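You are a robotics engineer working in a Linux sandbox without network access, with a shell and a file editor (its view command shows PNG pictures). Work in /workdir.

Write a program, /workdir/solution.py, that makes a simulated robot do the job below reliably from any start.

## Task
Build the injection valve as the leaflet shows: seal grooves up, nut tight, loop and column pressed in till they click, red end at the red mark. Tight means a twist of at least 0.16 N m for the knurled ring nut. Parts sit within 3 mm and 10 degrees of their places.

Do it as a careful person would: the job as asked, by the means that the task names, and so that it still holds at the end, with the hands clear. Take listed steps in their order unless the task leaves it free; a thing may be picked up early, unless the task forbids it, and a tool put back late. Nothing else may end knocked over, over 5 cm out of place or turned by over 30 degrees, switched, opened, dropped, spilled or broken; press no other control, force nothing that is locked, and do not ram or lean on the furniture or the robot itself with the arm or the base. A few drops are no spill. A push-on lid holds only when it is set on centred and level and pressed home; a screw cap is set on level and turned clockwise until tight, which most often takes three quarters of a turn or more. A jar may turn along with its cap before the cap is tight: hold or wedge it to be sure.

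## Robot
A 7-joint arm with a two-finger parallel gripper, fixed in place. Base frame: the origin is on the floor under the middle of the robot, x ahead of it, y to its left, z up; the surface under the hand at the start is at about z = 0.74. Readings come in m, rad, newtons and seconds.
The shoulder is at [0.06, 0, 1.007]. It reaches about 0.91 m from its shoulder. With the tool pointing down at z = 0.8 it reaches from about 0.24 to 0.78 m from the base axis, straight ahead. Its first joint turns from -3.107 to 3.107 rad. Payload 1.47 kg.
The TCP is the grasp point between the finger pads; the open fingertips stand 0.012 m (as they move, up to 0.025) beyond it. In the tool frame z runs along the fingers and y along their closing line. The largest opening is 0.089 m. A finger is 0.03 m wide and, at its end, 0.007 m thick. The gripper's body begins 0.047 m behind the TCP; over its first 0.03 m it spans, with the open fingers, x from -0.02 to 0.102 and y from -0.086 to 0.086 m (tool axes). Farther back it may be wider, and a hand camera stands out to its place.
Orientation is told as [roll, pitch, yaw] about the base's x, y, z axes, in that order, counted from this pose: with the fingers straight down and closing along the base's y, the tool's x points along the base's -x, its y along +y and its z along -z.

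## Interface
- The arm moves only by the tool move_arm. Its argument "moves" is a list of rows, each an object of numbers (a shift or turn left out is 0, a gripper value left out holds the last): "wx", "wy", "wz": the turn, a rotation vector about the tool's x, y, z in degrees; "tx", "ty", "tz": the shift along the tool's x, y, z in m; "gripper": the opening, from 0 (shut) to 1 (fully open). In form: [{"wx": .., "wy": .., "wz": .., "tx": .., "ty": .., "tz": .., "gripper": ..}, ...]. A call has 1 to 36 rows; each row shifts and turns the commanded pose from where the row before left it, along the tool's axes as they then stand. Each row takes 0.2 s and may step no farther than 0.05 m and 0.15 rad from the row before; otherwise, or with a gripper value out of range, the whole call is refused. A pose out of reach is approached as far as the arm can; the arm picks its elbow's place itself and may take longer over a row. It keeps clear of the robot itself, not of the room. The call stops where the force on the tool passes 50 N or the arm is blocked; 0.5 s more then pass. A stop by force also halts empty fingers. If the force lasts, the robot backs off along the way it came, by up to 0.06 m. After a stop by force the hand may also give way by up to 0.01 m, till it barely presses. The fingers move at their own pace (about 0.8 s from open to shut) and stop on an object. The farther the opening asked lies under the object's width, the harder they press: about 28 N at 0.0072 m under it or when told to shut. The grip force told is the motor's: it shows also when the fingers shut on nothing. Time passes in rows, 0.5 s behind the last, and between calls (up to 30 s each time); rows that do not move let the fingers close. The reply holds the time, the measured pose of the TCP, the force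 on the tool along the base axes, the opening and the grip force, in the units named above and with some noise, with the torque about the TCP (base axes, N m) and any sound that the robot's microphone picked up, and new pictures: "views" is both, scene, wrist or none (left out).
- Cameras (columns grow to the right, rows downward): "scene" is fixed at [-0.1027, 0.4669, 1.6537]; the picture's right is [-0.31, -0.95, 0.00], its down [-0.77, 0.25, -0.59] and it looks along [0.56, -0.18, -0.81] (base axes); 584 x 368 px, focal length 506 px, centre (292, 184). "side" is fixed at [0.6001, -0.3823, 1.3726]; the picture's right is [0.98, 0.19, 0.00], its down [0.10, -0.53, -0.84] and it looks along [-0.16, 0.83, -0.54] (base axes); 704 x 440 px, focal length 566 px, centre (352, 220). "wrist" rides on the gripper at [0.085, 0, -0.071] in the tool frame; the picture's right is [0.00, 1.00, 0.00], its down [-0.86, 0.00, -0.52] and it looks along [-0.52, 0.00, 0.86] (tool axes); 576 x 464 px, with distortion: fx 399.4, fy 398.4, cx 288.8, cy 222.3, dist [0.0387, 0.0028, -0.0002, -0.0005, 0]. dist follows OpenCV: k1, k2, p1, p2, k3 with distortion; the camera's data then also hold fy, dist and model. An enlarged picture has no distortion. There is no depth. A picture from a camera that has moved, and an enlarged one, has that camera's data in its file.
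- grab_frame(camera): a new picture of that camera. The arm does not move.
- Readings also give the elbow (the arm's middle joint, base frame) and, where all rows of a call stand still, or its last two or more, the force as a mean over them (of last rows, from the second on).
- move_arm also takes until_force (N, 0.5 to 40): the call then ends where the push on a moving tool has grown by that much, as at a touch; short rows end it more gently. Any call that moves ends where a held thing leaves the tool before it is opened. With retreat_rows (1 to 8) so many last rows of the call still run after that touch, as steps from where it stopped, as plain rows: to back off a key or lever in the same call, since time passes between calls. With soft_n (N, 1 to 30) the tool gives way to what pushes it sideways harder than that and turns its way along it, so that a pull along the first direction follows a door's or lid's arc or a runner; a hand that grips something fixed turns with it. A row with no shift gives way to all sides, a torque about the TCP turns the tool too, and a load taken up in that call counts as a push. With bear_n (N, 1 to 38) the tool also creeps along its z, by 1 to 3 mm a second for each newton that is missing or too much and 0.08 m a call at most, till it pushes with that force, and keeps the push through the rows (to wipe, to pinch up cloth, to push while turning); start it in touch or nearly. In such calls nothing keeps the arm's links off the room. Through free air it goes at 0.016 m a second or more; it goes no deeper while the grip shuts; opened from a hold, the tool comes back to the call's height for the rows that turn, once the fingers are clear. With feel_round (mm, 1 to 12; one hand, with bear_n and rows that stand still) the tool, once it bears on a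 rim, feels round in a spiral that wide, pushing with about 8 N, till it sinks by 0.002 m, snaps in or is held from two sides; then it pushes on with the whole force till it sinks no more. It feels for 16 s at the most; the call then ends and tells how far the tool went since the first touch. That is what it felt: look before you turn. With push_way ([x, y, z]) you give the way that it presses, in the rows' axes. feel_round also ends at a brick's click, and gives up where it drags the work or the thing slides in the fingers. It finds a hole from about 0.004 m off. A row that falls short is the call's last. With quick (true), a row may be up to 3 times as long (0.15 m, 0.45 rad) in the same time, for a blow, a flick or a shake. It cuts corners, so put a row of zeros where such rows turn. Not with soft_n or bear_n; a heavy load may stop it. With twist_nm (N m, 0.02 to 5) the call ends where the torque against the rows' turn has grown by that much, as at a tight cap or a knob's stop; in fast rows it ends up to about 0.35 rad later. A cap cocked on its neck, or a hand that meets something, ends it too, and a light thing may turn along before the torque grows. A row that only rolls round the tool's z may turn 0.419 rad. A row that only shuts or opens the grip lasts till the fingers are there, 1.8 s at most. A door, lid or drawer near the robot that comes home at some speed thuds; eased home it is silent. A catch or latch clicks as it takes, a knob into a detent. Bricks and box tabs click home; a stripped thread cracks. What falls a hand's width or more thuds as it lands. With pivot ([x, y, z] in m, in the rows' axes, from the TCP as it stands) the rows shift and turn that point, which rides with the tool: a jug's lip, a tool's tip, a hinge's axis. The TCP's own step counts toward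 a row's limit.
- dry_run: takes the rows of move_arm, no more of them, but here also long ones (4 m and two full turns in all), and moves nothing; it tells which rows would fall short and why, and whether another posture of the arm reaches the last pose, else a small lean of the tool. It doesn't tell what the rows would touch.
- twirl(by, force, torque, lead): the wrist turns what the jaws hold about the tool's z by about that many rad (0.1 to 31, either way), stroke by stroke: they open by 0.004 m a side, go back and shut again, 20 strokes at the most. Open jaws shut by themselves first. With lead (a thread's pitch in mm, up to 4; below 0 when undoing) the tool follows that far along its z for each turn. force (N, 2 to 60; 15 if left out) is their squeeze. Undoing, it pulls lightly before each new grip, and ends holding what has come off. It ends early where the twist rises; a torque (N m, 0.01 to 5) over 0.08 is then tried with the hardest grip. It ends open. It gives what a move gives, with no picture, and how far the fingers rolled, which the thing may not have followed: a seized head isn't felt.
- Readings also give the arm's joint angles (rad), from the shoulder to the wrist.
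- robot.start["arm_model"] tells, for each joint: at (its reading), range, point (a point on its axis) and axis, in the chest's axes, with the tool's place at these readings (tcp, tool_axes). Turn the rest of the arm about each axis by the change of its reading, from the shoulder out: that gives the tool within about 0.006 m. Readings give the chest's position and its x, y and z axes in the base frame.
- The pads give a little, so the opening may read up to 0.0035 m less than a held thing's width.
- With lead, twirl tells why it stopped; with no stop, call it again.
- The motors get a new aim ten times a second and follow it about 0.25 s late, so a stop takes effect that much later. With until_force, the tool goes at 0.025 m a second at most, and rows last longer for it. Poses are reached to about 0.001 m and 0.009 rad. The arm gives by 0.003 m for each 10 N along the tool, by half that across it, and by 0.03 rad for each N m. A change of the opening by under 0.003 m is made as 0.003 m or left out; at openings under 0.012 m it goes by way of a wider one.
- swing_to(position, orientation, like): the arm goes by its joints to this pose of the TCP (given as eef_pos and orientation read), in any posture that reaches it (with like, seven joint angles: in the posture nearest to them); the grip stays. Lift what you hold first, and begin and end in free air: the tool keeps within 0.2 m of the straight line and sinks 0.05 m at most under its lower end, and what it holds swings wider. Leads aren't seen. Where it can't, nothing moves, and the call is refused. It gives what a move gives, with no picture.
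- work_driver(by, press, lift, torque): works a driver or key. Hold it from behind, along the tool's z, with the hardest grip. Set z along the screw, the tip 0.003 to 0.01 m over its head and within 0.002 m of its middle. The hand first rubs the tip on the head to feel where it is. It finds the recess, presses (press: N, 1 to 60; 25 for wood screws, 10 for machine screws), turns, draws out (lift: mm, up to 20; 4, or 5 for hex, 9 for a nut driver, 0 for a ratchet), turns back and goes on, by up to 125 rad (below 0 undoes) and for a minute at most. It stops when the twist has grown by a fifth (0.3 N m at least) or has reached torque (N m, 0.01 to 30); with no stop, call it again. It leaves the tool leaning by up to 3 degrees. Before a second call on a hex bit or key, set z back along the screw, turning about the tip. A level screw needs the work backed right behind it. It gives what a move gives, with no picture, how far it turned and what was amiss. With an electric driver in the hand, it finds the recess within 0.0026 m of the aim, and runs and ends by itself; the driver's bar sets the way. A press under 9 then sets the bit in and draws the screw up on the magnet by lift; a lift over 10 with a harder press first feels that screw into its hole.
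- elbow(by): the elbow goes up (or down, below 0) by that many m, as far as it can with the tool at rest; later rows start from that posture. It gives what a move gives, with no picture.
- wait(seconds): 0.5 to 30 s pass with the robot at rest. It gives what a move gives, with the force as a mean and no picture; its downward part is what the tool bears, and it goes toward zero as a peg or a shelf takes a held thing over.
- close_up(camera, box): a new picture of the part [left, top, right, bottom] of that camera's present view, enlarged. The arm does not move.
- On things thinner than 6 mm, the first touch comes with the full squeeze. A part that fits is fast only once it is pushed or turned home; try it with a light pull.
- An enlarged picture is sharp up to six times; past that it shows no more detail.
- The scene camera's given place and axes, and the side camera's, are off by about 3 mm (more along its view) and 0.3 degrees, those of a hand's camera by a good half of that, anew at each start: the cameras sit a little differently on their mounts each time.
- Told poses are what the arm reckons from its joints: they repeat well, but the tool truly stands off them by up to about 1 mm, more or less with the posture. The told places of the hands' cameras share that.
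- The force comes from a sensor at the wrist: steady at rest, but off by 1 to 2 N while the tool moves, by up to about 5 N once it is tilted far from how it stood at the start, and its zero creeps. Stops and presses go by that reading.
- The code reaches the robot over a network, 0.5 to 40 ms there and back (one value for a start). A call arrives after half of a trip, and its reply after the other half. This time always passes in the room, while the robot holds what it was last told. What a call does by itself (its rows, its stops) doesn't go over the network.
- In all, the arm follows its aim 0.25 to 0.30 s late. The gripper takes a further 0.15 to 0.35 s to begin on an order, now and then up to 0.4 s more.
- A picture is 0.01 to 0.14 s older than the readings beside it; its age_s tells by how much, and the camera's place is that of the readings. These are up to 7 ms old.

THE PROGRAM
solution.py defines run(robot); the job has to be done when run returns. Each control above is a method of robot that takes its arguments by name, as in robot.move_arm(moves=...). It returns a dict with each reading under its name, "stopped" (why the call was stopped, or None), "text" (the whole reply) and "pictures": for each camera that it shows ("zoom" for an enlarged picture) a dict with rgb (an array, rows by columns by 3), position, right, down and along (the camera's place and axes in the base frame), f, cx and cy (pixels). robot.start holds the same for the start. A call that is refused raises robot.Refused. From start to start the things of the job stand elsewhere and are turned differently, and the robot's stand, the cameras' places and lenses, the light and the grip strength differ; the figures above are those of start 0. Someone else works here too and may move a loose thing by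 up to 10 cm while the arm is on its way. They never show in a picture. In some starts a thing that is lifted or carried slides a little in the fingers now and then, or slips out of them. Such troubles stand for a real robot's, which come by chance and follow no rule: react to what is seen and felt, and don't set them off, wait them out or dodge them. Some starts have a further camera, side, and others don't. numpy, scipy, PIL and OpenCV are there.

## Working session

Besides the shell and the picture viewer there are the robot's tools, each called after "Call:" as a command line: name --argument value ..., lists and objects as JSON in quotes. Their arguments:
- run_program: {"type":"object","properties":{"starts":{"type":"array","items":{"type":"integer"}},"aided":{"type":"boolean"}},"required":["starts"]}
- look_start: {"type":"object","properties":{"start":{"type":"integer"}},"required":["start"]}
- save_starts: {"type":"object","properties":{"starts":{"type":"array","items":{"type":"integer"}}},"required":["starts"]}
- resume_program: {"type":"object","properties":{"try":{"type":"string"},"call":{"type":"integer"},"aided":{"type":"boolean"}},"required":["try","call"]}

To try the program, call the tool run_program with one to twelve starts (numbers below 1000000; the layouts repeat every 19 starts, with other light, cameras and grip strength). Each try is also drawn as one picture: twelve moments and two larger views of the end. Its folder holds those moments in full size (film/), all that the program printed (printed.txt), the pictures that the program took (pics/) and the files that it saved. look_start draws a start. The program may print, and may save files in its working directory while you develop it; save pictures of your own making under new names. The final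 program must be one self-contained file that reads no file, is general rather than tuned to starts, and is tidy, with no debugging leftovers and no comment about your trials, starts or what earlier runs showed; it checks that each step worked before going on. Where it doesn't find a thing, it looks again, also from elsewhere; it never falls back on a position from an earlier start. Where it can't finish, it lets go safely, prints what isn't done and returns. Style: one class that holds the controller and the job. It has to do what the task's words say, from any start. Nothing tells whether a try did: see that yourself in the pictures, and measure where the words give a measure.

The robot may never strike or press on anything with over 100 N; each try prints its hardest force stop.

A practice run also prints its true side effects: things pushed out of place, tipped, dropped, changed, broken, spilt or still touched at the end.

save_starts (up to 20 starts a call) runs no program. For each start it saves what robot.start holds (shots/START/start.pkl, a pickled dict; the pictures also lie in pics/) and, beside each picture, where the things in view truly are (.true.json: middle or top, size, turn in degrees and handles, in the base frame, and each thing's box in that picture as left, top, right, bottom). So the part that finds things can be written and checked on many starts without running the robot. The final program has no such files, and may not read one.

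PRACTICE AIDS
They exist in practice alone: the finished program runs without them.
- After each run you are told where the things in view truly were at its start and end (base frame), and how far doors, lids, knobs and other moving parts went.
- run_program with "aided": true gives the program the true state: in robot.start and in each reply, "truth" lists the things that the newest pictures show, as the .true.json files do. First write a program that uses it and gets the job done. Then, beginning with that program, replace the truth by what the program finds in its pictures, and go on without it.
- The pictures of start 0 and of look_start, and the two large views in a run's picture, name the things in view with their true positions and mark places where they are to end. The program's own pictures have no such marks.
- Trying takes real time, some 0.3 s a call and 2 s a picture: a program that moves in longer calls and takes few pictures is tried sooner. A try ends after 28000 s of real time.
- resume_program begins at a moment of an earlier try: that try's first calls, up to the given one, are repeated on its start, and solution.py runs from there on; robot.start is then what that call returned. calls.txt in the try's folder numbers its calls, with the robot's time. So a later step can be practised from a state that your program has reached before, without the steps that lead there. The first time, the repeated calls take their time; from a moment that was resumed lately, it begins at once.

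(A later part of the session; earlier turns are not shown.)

Call:
run_program --starts '[1160,1161,1162,1163,1164,1165,1166,1167,1168,1178]'

```text
start 1160: the program ran to its end; ended at 487 s after 262 calls; force stops 0; side effects: none; picture: runs/058_start1160/film.png
truly, at the start (base frame, m): thrust bearing middle [0.609, 0.049, 0.744], turned -115.0 degrees; rotor shaft middle [0.642, 0.1, 0.759], turned -6.0 degrees; rotor seal middle [0.537, 0.407, 0.744], turned 117.0 degrees; stator ring middle [0.7, 0.175, 0.753], turned 130.0 degrees; stator middle [0.776, 0.045, 0.751], turned -46.0 degrees; waste vial middle [0.689, 0.101, 0.764], turned 83.0 degrees; knurled ring nut middle [0.362, 0.104, 0.765], turned 93.0 degrees; sample loop middle [0.673, 0.267, 0.788], turned -88.0 degrees; trap column middle [0.397, 0.235, 0.747], turned 179.0 degrees; yellow stopcock middle [0.544, -0.066, 0.775], turned -90.0 degrees; blue stopcock middle [0.544, -0.11, 0.775], turned -90.0 degrees; blue sorbent cartridge middle [0.593, -0.066, 0.777], turned -90.0 degrees; red stopcock middle [0.544, -0.154, 0.775], turned -90.0 degrees; yellow sorbent cartridge middle [0.593, -0.11, 0.777], turned -90.0 degrees; blue fraction tube middle [0.637, -0.066, 0.789], turned -90.0 degrees; red sorbent cartridge middle [0.593, -0.154, 0.777], turned -90.0 degrees
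truly, at the end (base frame, m): thrust bearing middle [0.56, 0.305, 0.817], turned -85.0 degrees; rotor shaft middle [0.56, 0.305, 0.818], turned -90.0 degrees; rotor seal middle [0.56, 0.305, 0.835], turned 90.0 degrees; stator ring middle [0.56, 0.305, 0.826], turned 90.0 degrees; stator middle [0.56, 0.305, 0.85], turned -90.0 degrees; waste vial middle [0.584, 0.205, 0.809], turned 98.0 degrees; knurled ring nut middle [0.56, 0.305, 0.827], turned 109.0 degrees; sample loop middle [0.56, 0.305, 0.885], turned -91.0 degrees; trap column middle [0.534, 0.213, 0.797], turned -90.0 degrees; valve parts stand middle [0.672, 0.292, 0.752], turned -88.0 degrees; valve leaflet middle [0.94, 0.188, 0.873], turned -90.0 degrees
The valve is built.

start 1161: the program ran to its end; ended at 480 s after 256 calls; force stops 0; side effects: none; picture: runs/058_start1161/film.png
truly, at the start (base frame, m): thrust bearing middle [0.231, 0.64, 0.744], turned -162.0 degrees; rotor shaft middle [0.426, 0.743, 0.759], turned 109.0 degrees; rotor seal middle [0.177, 0.616, 0.744], turned -78.0 degrees; stator ring middle [0.267, 0.416, 0.753], turned 38.0 degrees; stator middle [0.511, 0.56, 0.751], turned 24.0 degrees; waste vial middle [0.426, 0.554, 0.764], turned -154.0 degrees; knurled ring nut middle [0.473, 0.296, 0.765], turned -42.0 degrees; sample loop middle [0.345, 0.646, 0.788], turned -35.0 degrees; trap column middle [0.571, 0.461, 0.747], turned 72.0 degrees; yellow stopcock middle [0.573, 0.268, 0.775], turned -45.0 degrees; blue sorbent cartridge middle [0.607, 0.302, 0.777], turned -45.0 degrees; blue stopcock middle [0.604, 0.236, 0.775], turned -45.0 degrees; yellow sorbent cartridge middle [0.639, 0.271, 0.777], turned -45.0 degrees; blue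 fraction tube middle [0.639, 0.333, 0.789], turned -45.0 degrees; red stopcock middle [0.635, 0.205, 0.775], turned -45.0 degrees; red fraction tube middle [0.67, 0.302, 0.789], turned -45.0 degrees
truly, at the end (base frame, m): thrust bearing middle [0.322, 0.541, 0.817], turned -162.0 degrees; rotor shaft middle [0.322, 0.541, 0.818], turned 134.0 degrees; rotor seal middle [0.322, 0.542, 0.835], turned -46.0 degrees; stator ring middle [0.322, 0.541, 0.826], turned -45.0 degrees; stator middle [0.321, 0.541, 0.85], turned -45.0 degrees; waste vial middle [0.41, 0.488, 0.809], turned 180.0 degrees; knurled ring nut middle [0.322, 0.541, 0.826], turned 4.0 degrees; sample loop middle [0.321, 0.541, 0.885], turned -44.0 degrees; trap column middle [0.369, 0.457, 0.797], turned -45.0 degrees; valve parts stand middle [0.324, 0.661, 0.752], turned -35.0 degrees
The valve is built.

start 1162: the program ran to its end; ended at 508 s after 251 calls; force stops 0; side effects: none; picture: runs/058_start1162/film.png
truly, at the start (base frame, m): thrust bearing middle [0.643, 0.132, 0.744], turned 65.0 degrees; rotor shaft middle [0.712, 0.099, 0.759], turned 25.0 degrees; rotor seal middle [0.457, 0.271, 0.744], turned -125.0 degrees; stator ring middle [0.742, 0.298, 0.753], turned 89.0 degrees; stator middle [0.425, 0.164, 0.751], turned 19.0 degrees; waste vial middle [0.563, 0.012, 0.764], turned 9.0 degrees; knurled ring nut middle [0.462, 0.021, 0.765], turned 100.0 degrees; sample loop middle [0.674, 0.275, 0.788], turned -80.0 degrees; trap column middle [0.645, 0.022, 0.747], turned 169.0 degrees
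truly, at the end (base frame, m): thrust bearing middle [0.56, 0.205, 0.817], turned 126.0 degrees; rotor shaft middle [0.56, 0.205, 0.818], turned 90.0 degrees; rotor seal middle [0.56, 0.206, 0.835], turned -90.0 degrees; stator ring middle [0.56, 0.205, 0.826], turned 90.0 degrees; stator middle [0.56, 0.205, 0.85], turned 90.0 degrees; waste vial middle [0.585, 0.105, 0.809], turned 14.0 degrees; knurled ring nut middle [0.56, 0.205, 0.827], turned 135.0 degrees; sample loop middle [0.56, 0.205, 0.885], turned -90.0 degrees; trap column middle [0.534, 0.113, 0.797], turned -91.0 degrees; valve parts stand middle [0.67, 0.3, 0.752], turned -80.0 degrees; valve leaflet middle [0.89, 0.166, 0.873], turned -91.0 degrees
The valve is built.

start 1163: the program ran to its end; ended at 486 s after 250 calls; force stops 0; side effects: none; picture: runs/058_start1163/film.png
truly, at the start (base frame, m): thrust bearing middle [0.66, 0.522, 0.744], turned 125.0 degrees; rotor shaft middle [0.276, 0.514, 0.759], turned -124.0 degrees; rotor seal middle [0.334, 0.549, 0.744], turned -129.0 degrees; stator ring middle [0.517, 0.705, 0.753], turned 80.0 degrees; stator middle [0.31, 0.44, 0.751], turned 61.0 degrees; waste vial middle [0.461, 0.338, 0.764], turned -151.0 degrees; knurled ring nut middle [0.429, 0.194, 0.765], turned -156.0 degrees; sample loop middle [0.448, 0.594, 0.788], turned -58.0 degrees; trap column middle [0.602, 0.309, 0.747], turned -107.0 degrees; yellow stopcock middle [0.715, 0.197, 0.775], turned -45.0 degrees; blue sorbent cartridge middle [0.749, 0.231, 0.777], turned -45.0 degrees; blue stopcock middle [0.746, 0.166, 0.775], turned -45.0 degrees; blue fraction tube middle [0.78, 0.262, 0.789], turned -45.0 degrees; yellow sorbent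 cartridge middle [0.78, 0.2, 0.777], turned -45.0 degrees; red stopcock middle [0.777, 0.135, 0.775], turned -45.0 degrees; red fraction tube middle [0.811, 0.231, 0.789], turned -45.0 degrees
truly, at the end (base frame, m): thrust bearing middle [0.463, 0.471, 0.817], turned 123.0 degrees; rotor shaft middle [0.463, 0.471, 0.818], turned 134.0 degrees; rotor seal middle [0.463, 0.471, 0.835], turned 134.0 degrees; stator ring middle [0.463, 0.47, 0.826], turned 135.0 degrees; stator middle [0.463, 0.47, 0.85], turned 135.0 degrees; waste vial middle [0.551, 0.417, 0.809], turned -148.0 degrees; knurled ring nut middle [0.463, 0.47, 0.827], turned -134.0 degrees; sample loop middle [0.463, 0.47, 0.885], turned -45.0 degrees; trap column middle [0.51, 0.387, 0.797], turned -45.0 degrees; valve parts stand middle [0.435, 0.615, 0.752], turned -58.0 degrees
The valve is built.

start 1164: the program ran to its end; ended at 574 s after 334 calls; force stops 0; side effects: none; picture: runs/058_start1164/film.png
truly, at the start (base frame, m): thrust bearing middle [0.571, 0.24, 0.744], turned 80.0 degrees; rotor shaft middle [0.523, 0.517, 0.759], turned 149.0 degrees; rotor seal middle [0.18, 0.376, 0.744], turned -40.0 degrees; stator ring middle [0.3, 0.437, 0.753], turned 164.0 degrees; stator middle [0.655, 0.248, 0.751], turned -108.0 degrees; waste vial middle [0.627, 0.428, 0.764], turned -54.0 degrees; knurled ring nut middle [0.499, 0.13, 0.765], turned 133.0 degrees; sample loop middle [0.437, 0.569, 0.788], turned -63.0 degrees; trap column middle [0.57, 0.428, 0.747], turned 135.0 degrees; valve parts stand middle [0.426, 0.591, 0.752], turned -63.0 degrees; valve leaflet middle [0.715, 0.559, 0.873], turned -52.0 degrees; yellow stopcock middle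 [0.679, 0.162, 0.775], turned -45.0 degrees; blue sorbent cartridge middle [0.713, 0.196, 0.777], turned -45.0 degrees
truly, at the end (base frame, m): thrust bearing middle [0.428, 0.435, 0.817], turned 91.0 degrees; rotor shaft middle [0.428, 0.435, 0.818], turned 134.0 degrees; rotor seal middle [0.428, 0.435, 0.835], turned -46.0 degrees; stator ring middle [0.428, 0.435, 0.826], turned 135.0 degrees; stator middle [0.428, 0.435, 0.85], turned -45.0 degrees; waste vial middle [0.516, 0.382, 0.809], turned -79.0 degrees; knurled ring nut middle [0.428, 0.435, 0.827], turned 168.0 degrees; sample loop middle [0.428, 0.435, 0.885], turned -45.0 degrees; trap column middle [0.474, 0.351, 0.797], turned -45.0 degrees; valve parts stand middle [0.426, 0.591, 0.752], turned -63.0 degrees; valve leaflet middle [0.715, 0.559, 0.873], turned -52.0 degrees
install bearing: it slipped out of the fingers
install seal: it slipped out of the fingers
The valve is built.

start 1165: the program ran to its end; ended at 518 s after 281 calls; force stops 0; side effects: none; picture: runs/058_start1165/film.png
truly, at the start (base frame, m): thrust bearing middle [0.322, 0.591, 0.744], turned -34.0 degrees; rotor shaft middle [0.465, 0.737, 0.759], turned 18.0 degrees; rotor seal middle [0.29, 0.456, 0.744], turned 145.0 degrees; stator ring middle [0.429, 0.269, 0.753], turned 54.0 degrees; stator middle [0.256, 0.397, 0.751], turned 55.0 degrees; waste vial middle [0.563, 0.461, 0.764], turned 23.0 degrees; knurled ring nut middle [0.387, 0.204, 0.765], turned 139.0 degrees; sample loop middle [0.445, 0.584, 0.788], turned -39.0 degrees; trap column middle [0.544, 0.294, 0.747], turned 58.0 degrees; valve parts stand middle [0.426, 0.6, 0.752], turned -39.0 degrees; yellow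 stopcock middle [0.644, 0.197, 0.775], turned -45.0 degrees; blue sorbent cartridge middle [0.678, 0.231, 0.777], turned -45.0 degrees; blue fraction tube middle [0.709, 0.262, 0.789], turned -45.0 degrees
truly, at the end (base frame, m): thrust bearing middle [0.393, 0.47, 0.817], turned -57.0 degrees; rotor shaft middle [0.393, 0.471, 0.818], turned -45.0 degrees; rotor seal middle [0.393, 0.471, 0.835], turned 135.0 degrees; stator ring middle [0.393, 0.47, 0.826], turned 135.0 degrees; stator middle [0.393, 0.47, 0.85], turned 135.0 degrees; waste vial middle [0.48, 0.417, 0.809], turned 30.0 degrees; knurled ring nut middle [0.393, 0.47, 0.827], turned 156.0 degrees; sample loop middle [0.393, 0.47, 0.885], turned -45.0 degrees; trap column middle [0.439, 0.387, 0.797], turned -45.0 degrees; valve parts stand middle [0.426, 0.6, 0.752], turned -39.0 degrees; valve leaflet middle [0.729, 0.613, 0.873], turned -60.0 degrees
install stator: it slipped out of the fingers
The valve is built.

start 1166: the program ran to its end; ended at 485 s after 259 calls; force stops 0; side effects: none; picture: runs/058_start1166/film.png
truly, at the start (base frame, m): thrust bearing middle [0.165, 0.41, 0.744], turned 1.0 degrees; rotor shaft middle [0.416, 0.573, 0.759], turned -28.0 degrees; rotor seal middle [0.228, 0.398, 0.744], turned 128.0 degrees; stator ring middle [0.468, 0.528, 0.753], turned 39.0 degrees; stator middle [0.286, 0.42, 0.751], turned 142.0 degrees; waste vial middle [0.547, 0.597, 0.764], turned -102.0 degrees; knurled ring nut middle [0.469, 0.336, 0.765], turned -60.0 degrees; sample loop middle [0.376, 0.653, 0.788], turned -24.0 degrees; trap column middle [0.535, 0.469, 0.747], turned 124.0 degrees; yellow stopcock middle [0.609, 0.232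, 0.775], turned -45.0 degrees; blue stopcock middle [0.64, 0.201, 0.775], turned -45.0 degrees; blue sorbent cartridge middle [0.643, 0.266, 0.777], turned -45.0 degrees; red stopcock middle [0.671, 0.17, 0.775], turned -45.0 degrees; yellow sorbent cartridge middle [0.674, 0.235, 0.777], turned -45.0 degrees; blue fraction tube middle [0.674, 0.298, 0.789], turned -45.0 degrees; red sorbent cartridge middle [0.705, 0.204, 0.777], turned -45.0 degrees
truly, at the end (base frame, m): thrust bearing middle [0.357, 0.506, 0.817], turned -30.0 degrees; rotor shaft middle [0.357, 0.506, 0.818], turned -45.0 degrees; rotor seal middle [0.357, 0.506, 0.835], turned 135.0 degrees; stator ring middle [0.357, 0.506, 0.826], turned -46.0 degrees; stator middle [0.357, 0.506, 0.85], turned 135.0 degrees; waste vial middle [0.445, 0.452, 0.809], turned -115.0 degrees; knurled ring nut middle [0.357, 0.506, 0.827], turned -53.0 degrees; sample loop middle [0.357, 0.506, 0.885], turned -46.0 degrees; trap column middle [0.404, 0.422, 0.797], turned -44.0 degrees; valve parts stand middle [0.353, 0.663, 0.752], turned -24.0 degrees; blue sorbent cartridge middle [0.643, 0.266, 0.777], turned -45.0 degrees; blue fraction tube middle [0.674, 0.298, 0.789], turned -45.0 degrees; yellow stopcock middle [0.609, 0.232, 0.775], turned -45.0 degrees; yellow sorbent cartridge middle [0.674, 0.235, 0.777], turned -45.0 degrees; red fraction tube middle [0.705, 0.266, 0.789], turned -45.0 degrees; blue stopcock middle [0.64, 0.201, 0.775], turned -45.0 degrees
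The valve is built.

start 1167: the program ran to its end; ended at 560 s after 316 calls; force stops 0; side effects: none; picture: runs/058_start1167/film.png
truly, at the start (base frame, m): thrust bearing middle [0.688, 0.056, 0.744], turned -109.0 degrees; rotor shaft middle [0.59, 0.01, 0.759], turned 18.0 degrees; rotor seal middle [0.603, 0.317, 0.744], turned -166.0 degrees; stator ring middle [0.42, 0.24, 0.753], turned -139.0 degrees; stator middle [0.645, 0.216, 0.751], turned -101.0 degrees; waste vial middle [0.455, 0.039, 0.764], turned -64.0 degrees; knurled ring nut middle [0.446, -0.078, 0.765], turned -21.0 degrees; sample loop middle [0.741, 0.259, 0.788], turned -69.0 degrees; trap column middle [0.723, -0.006, 0.747], turned -147.0 degrees; yellow stopcock middle [0.544, -0.166, 0.775], turned -90.0 degrees; blue sorbent cartridge middle [0.593, -0.166, 0.777], turned -90.0 degrees; blue fraction tube middle [0.637, -0.166, 0.789], turned -90.0 degrees; blue stopcock middle [0.544, -0.21, 0.775], turned -90.0 degrees; yellow sorbent cartridge middle [0.593, -0.21, 0.777], turned -90.0 degrees; red fraction tube middle [0.637, -0.21, 0.789], turned -90.0 degrees; red stopcock middle [0.544, -0.254, 0.775], turned -90.0 degrees
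truly, at the end (base frame, m): thrust bearing middle [0.56, 0.205, 0.817], turned -70.0 degrees; rotor shaft middle [0.56, 0.205, 0.818], turned 90.0 degrees; rotor seal middle [0.561, 0.205, 0.835], turned -90.0 degrees; stator ring middle [0.56, 0.205, 0.826], turned -90.0 degrees; stator middle [0.56, 0.205, 0.85], turned -90.0 degrees; waste vial middle [0.584, 0.105, 0.809], turned -64.0 degrees; knurled ring nut middle [0.56, 0.205, 0.827], turned 28.0 degrees; sample loop middle [0.56, 0.205, 0.885], turned -90.0 degrees; trap column middle [0.534, 0.113, 0.797], turned -90.0 degrees; valve parts stand middle [0.732, 0.282, 0.752], turned -69.0 degrees; valve leaflet middle [0.928, 0.12, 0.873], turned -82.0 degrees
install bearing: it slipped out of the fingers
install column: it slipped out of the fingers
The valve is built.

start 1168: the program ran to its end; ended at 545 s after 312 calls; force stops 0; side effects: none; picture: runs/058_start1168/film.png
truly, at the start (base frame, m): thrust bearing middle [0.4, 0.104, 0.744], turned -155.0 degrees; rotor shaft middle [0.652, 0.214, 0.759], turned -28.0 degrees; rotor seal middle [0.521, 0.326, 0.744], turned -56.0 degrees; stator ring middle [0.473, 0.206, 0.753], turned 46.0 degrees; stator middle [0.746, 0.05, 0.751], turned -102.0 degrees; waste vial middle [0.663, 0.115, 0.764], turned 134.0 degrees; knurled ring nut middle [0.382, -0.05, 0.765], turned -69.0 degrees; sample loop middle [0.738, 0.206, 0.788], turned -99.0 degrees; trap column middle [0.576, -0.07, 0.747], turned 126.0 degrees; yellow stopcock middle [0.544, -0.166, 0.775], turned -90.0 degrees; blue stopcock middle [0.544, -0.21, 0.775], turned -90.0 degrees; red stopcock middle [0.544, -0.254, 0.775], turned -90.0 degrees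; blue sorbent cartridge middle [0.593, -0.166, 0.777], turned -90.0 degrees; yellow sorbent cartridge middle [0.593, -0.21, 0.777], turned -90.0 degrees; red sorbent cartridge middle [0.593, -0.254, 0.777], turned -90.0 degrees; blue fraction tube middle [0.637, -0.166, 0.789], turned -90.0 degrees
truly, at the end (base frame, m): thrust bearing middle [0.56, 0.205, 0.817], turned -134.0 degrees; rotor shaft middle [0.56, 0.205, 0.818], turned -89.0 degrees; rotor seal middle [0.56, 0.205, 0.835], turned -89.0 degrees; stator ring middle [0.56, 0.205, 0.826], turned -90.0 degrees; stator middle [0.56, 0.205, 0.85], turned -90.0 degrees; waste vial middle [0.584, 0.105, 0.809], turned 125.0 degrees; knurled ring nut middle [0.56, 0.205, 0.827], turned -22.0 degrees; sample loop middle [0.56, 0.205, 0.885], turned -91.0 degrees; trap column middle [0.534, 0.113, 0.797], turned -90.0 degrees; valve parts stand middle [0.741, 0.23, 0.752], turned -99.0 degrees; valve leaflet middle [0.937, 0.062, 0.873], turned -85.0 degrees; blue fraction tube middle [0.637, -0.166, 0.789], turned -90.0 degrees; blue sorbent cartridge middle [0.593, -0.166, 0.777], turned -90.0 degrees; yellow stopcock middle [0.544, -0.166, 0.775], turned -90.0 degrees
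install bearing: it slipped out of the fingers
install bearing: it slipped out of the fingers
The valve is built.

start 1178: the program ran to its end; ended at 500 s after 270 calls; force stops 0; side effects: none; picture: runs/058_start1178/film.png
truly, at the start (base frame, m): thrust bearing middle [0.411, 0.308, 0.744], turned 45.0 degrees; rotor shaft middle [0.521, 0.471, 0.759], turned -120.0 degrees; rotor seal middle [0.303, 0.606, 0.744], turned 69.0 degrees; stator ring middle [0.353, 0.367, 0.753], turned 87.0 degrees; stator middle [0.299, 0.425, 0.751], turned -48.0 degrees; waste vial middle [0.616, 0.475, 0.764], turned -150.0 degrees; knurled ring nut middle [0.501, 0.158, 0.765], turned -86.0 degrees; sample loop middle [0.472, 0.606, 0.788], turned -22.0 degrees; trap column middle [0.638, 0.266, 0.747], turned 54.0 degrees; valve parts stand middle [0.448, 0.616, 0.752], turned -22.0 degrees
truly, at the end (base frame, m): thrust bearing middle [0.393, 0.471, 0.817], turned 45.0 degrees; rotor shaft middle [0.392, 0.471, 0.818], turned -46.0 degrees; rotor seal middle [0.393, 0.47, 0.835], turned 135.0 degrees; stator ring middle [0.392, 0.471, 0.826], turned 135.0 degrees; stator middle [0.393, 0.47, 0.85], turned -45.0 degrees; waste vial middle [0.481, 0.417, 0.809], turned -143.0 degrees; knurled ring nut middle [0.393, 0.47, 0.827], turned -53.0 degrees; sample loop middle [0.393, 0.47, 0.885], turned -44.0 degrees; trap column middle [0.439, 0.387, 0.797], turned -45.0 degrees; valve parts stand middle [0.448, 0.616, 0.752], turned -22.0 degrees; valve leaflet middle [0.738, 0.642, 0.873], turned -31.0 degrees
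The valve is built.
```

```bash
cd /workdir && python3 - <<'EOF'
import cv2,glob,numpy as np
rows=[[],[]]
for s in [*range(1160,1169),1178]:
    z=sorted(glob.glob(f'runs/058_start{s}/pics/*_zoom.png'))
    seal=None
    for f in z:
        im=cv2.imread(f); h=cv2.cvtColor(im,cv2.COLOR_BGR2HSV)
        c=h[120:340,180:400]
        orange=((abs(c[...,0].astype(int)-13)<6)&(c[...,1]>90)&(c[...,2]>90)).mean()
        blue=((abs(h[...,0].astype(int)-108)<10)&(h[...,1]>130)).mean()
        if orange>0.3 and blue<0.12: seal=im
    for r,im in zip(rows,(seal,cv2.imread(z[-2]))):
        im=cv2.resize(im,(300,242),interpolation=cv2.INTER_AREA); cv2.putText(im,str(s),(4,18),0,0.6,(0,0,255),2); r.append(im)
cv2.imwrite('/tmp/m.png',np.vstack([np.hstack(r[i:i+5]) for r in rows for i in (0,5)]))
EOF
grep -n twirl -A4 runs/058_start1161/calls.txt | head; grep -n twirl -A4 runs/058_start1167/calls.txt | head; tail -n 2 runs/058_start1167/calls.txt
```

```text
179:179 322.4 s twirl
180:180 361.0 s twirl
181-181 362.9 s move_arm
182-182 363.8 s move_arm
183-183 365.2 s move_arm
184-184 366.7 s move_arm
216:216 365.3 s twirl
217:217 411.5 s twirl
218-218 413.4 s move_arm
219-219 414.4 s move_arm
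220-220 415.6 s move_arm
221-221 417.1 s move_arm
315 559.4 s close_up
316 560.3 s move_arm
```

View /tmp/m.png

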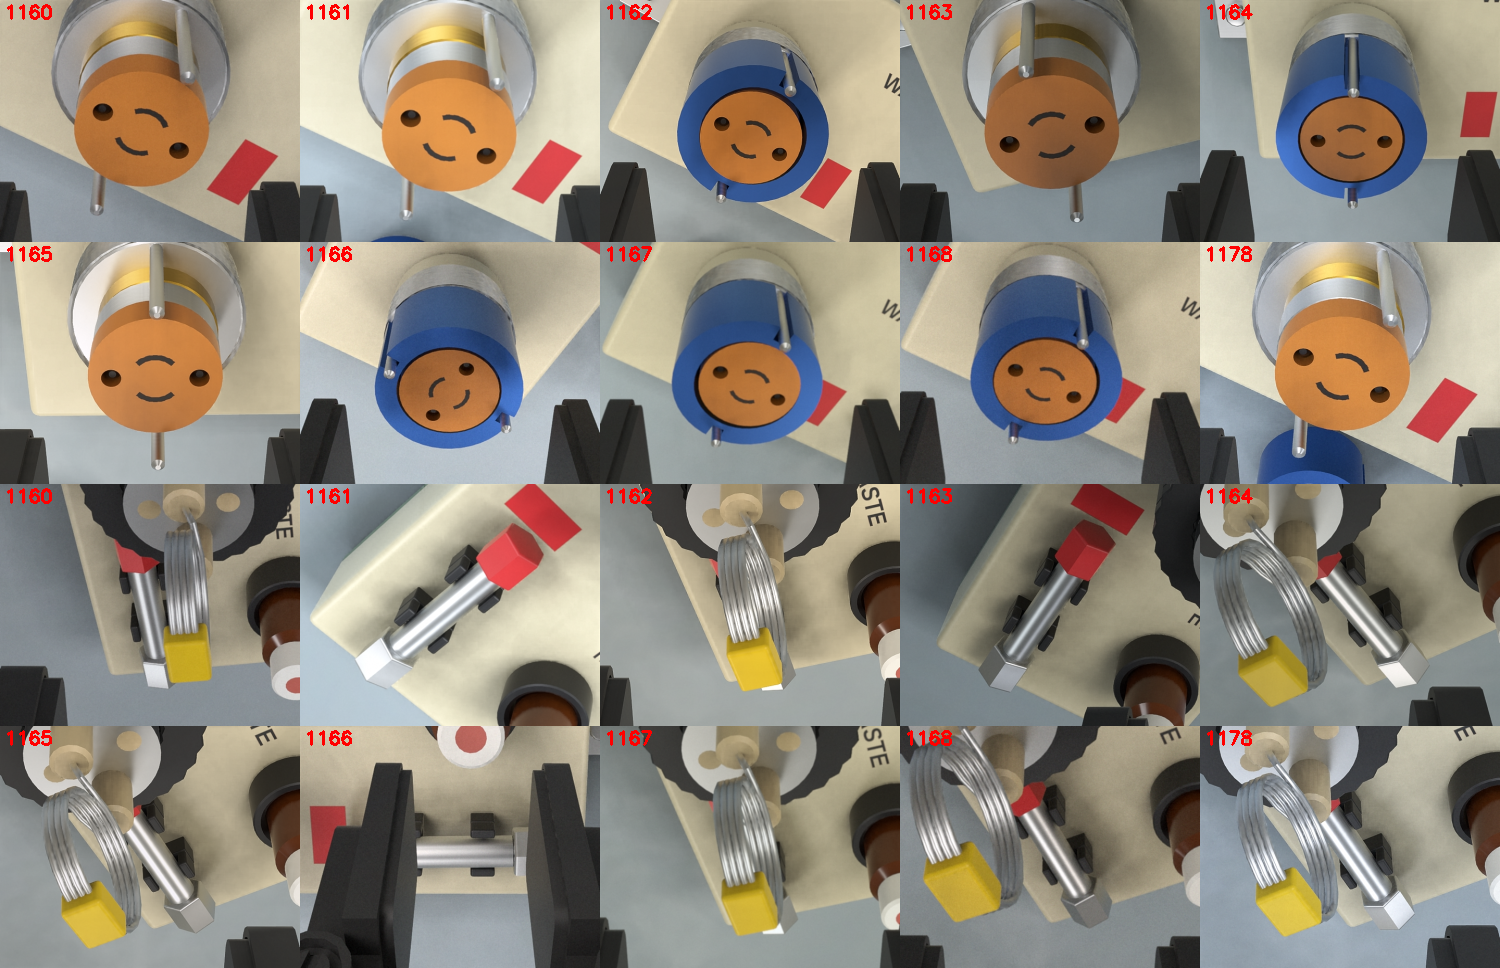

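```bash
cd /workdir && cmp solution.py /tmp/final_v3.py && echo same && wc -l solution.py && python -m py_compile solution.py && echo compiles && grep -nE "open\(|pickle|np\.load|imread|imwrite|truth|\.save\(" solution.py; ls -d /workdir/*/ | head -30; grep -n "^class \|^def run" solution.py
```

```text
same
1901 solution.py
compiles
667:def wide_open(view, pose, height):
692:            return pose @ turned_over(50) if wide_open(view, pose, 50 * top) == top else pose
1144:    def is_open(self, tool, opening, name):
1169:                if cost < least and all(self.is_open(pose, width + 5, name)
1193:            if goal is not None and self.is_open(tool @ shift(z=-back), opening, name):
1615:            if all(self.risk(pose, 0) < risk and self.is_open(pose, 0, name)
/workdir/__pycache__/
/workdir/dev/
/workdir/pics/
/workdir/runs/
/workdir/shots/
/workdir/src/
/workdir/start0/
974:class ValveBuilder:
1900:def run(robot):
```

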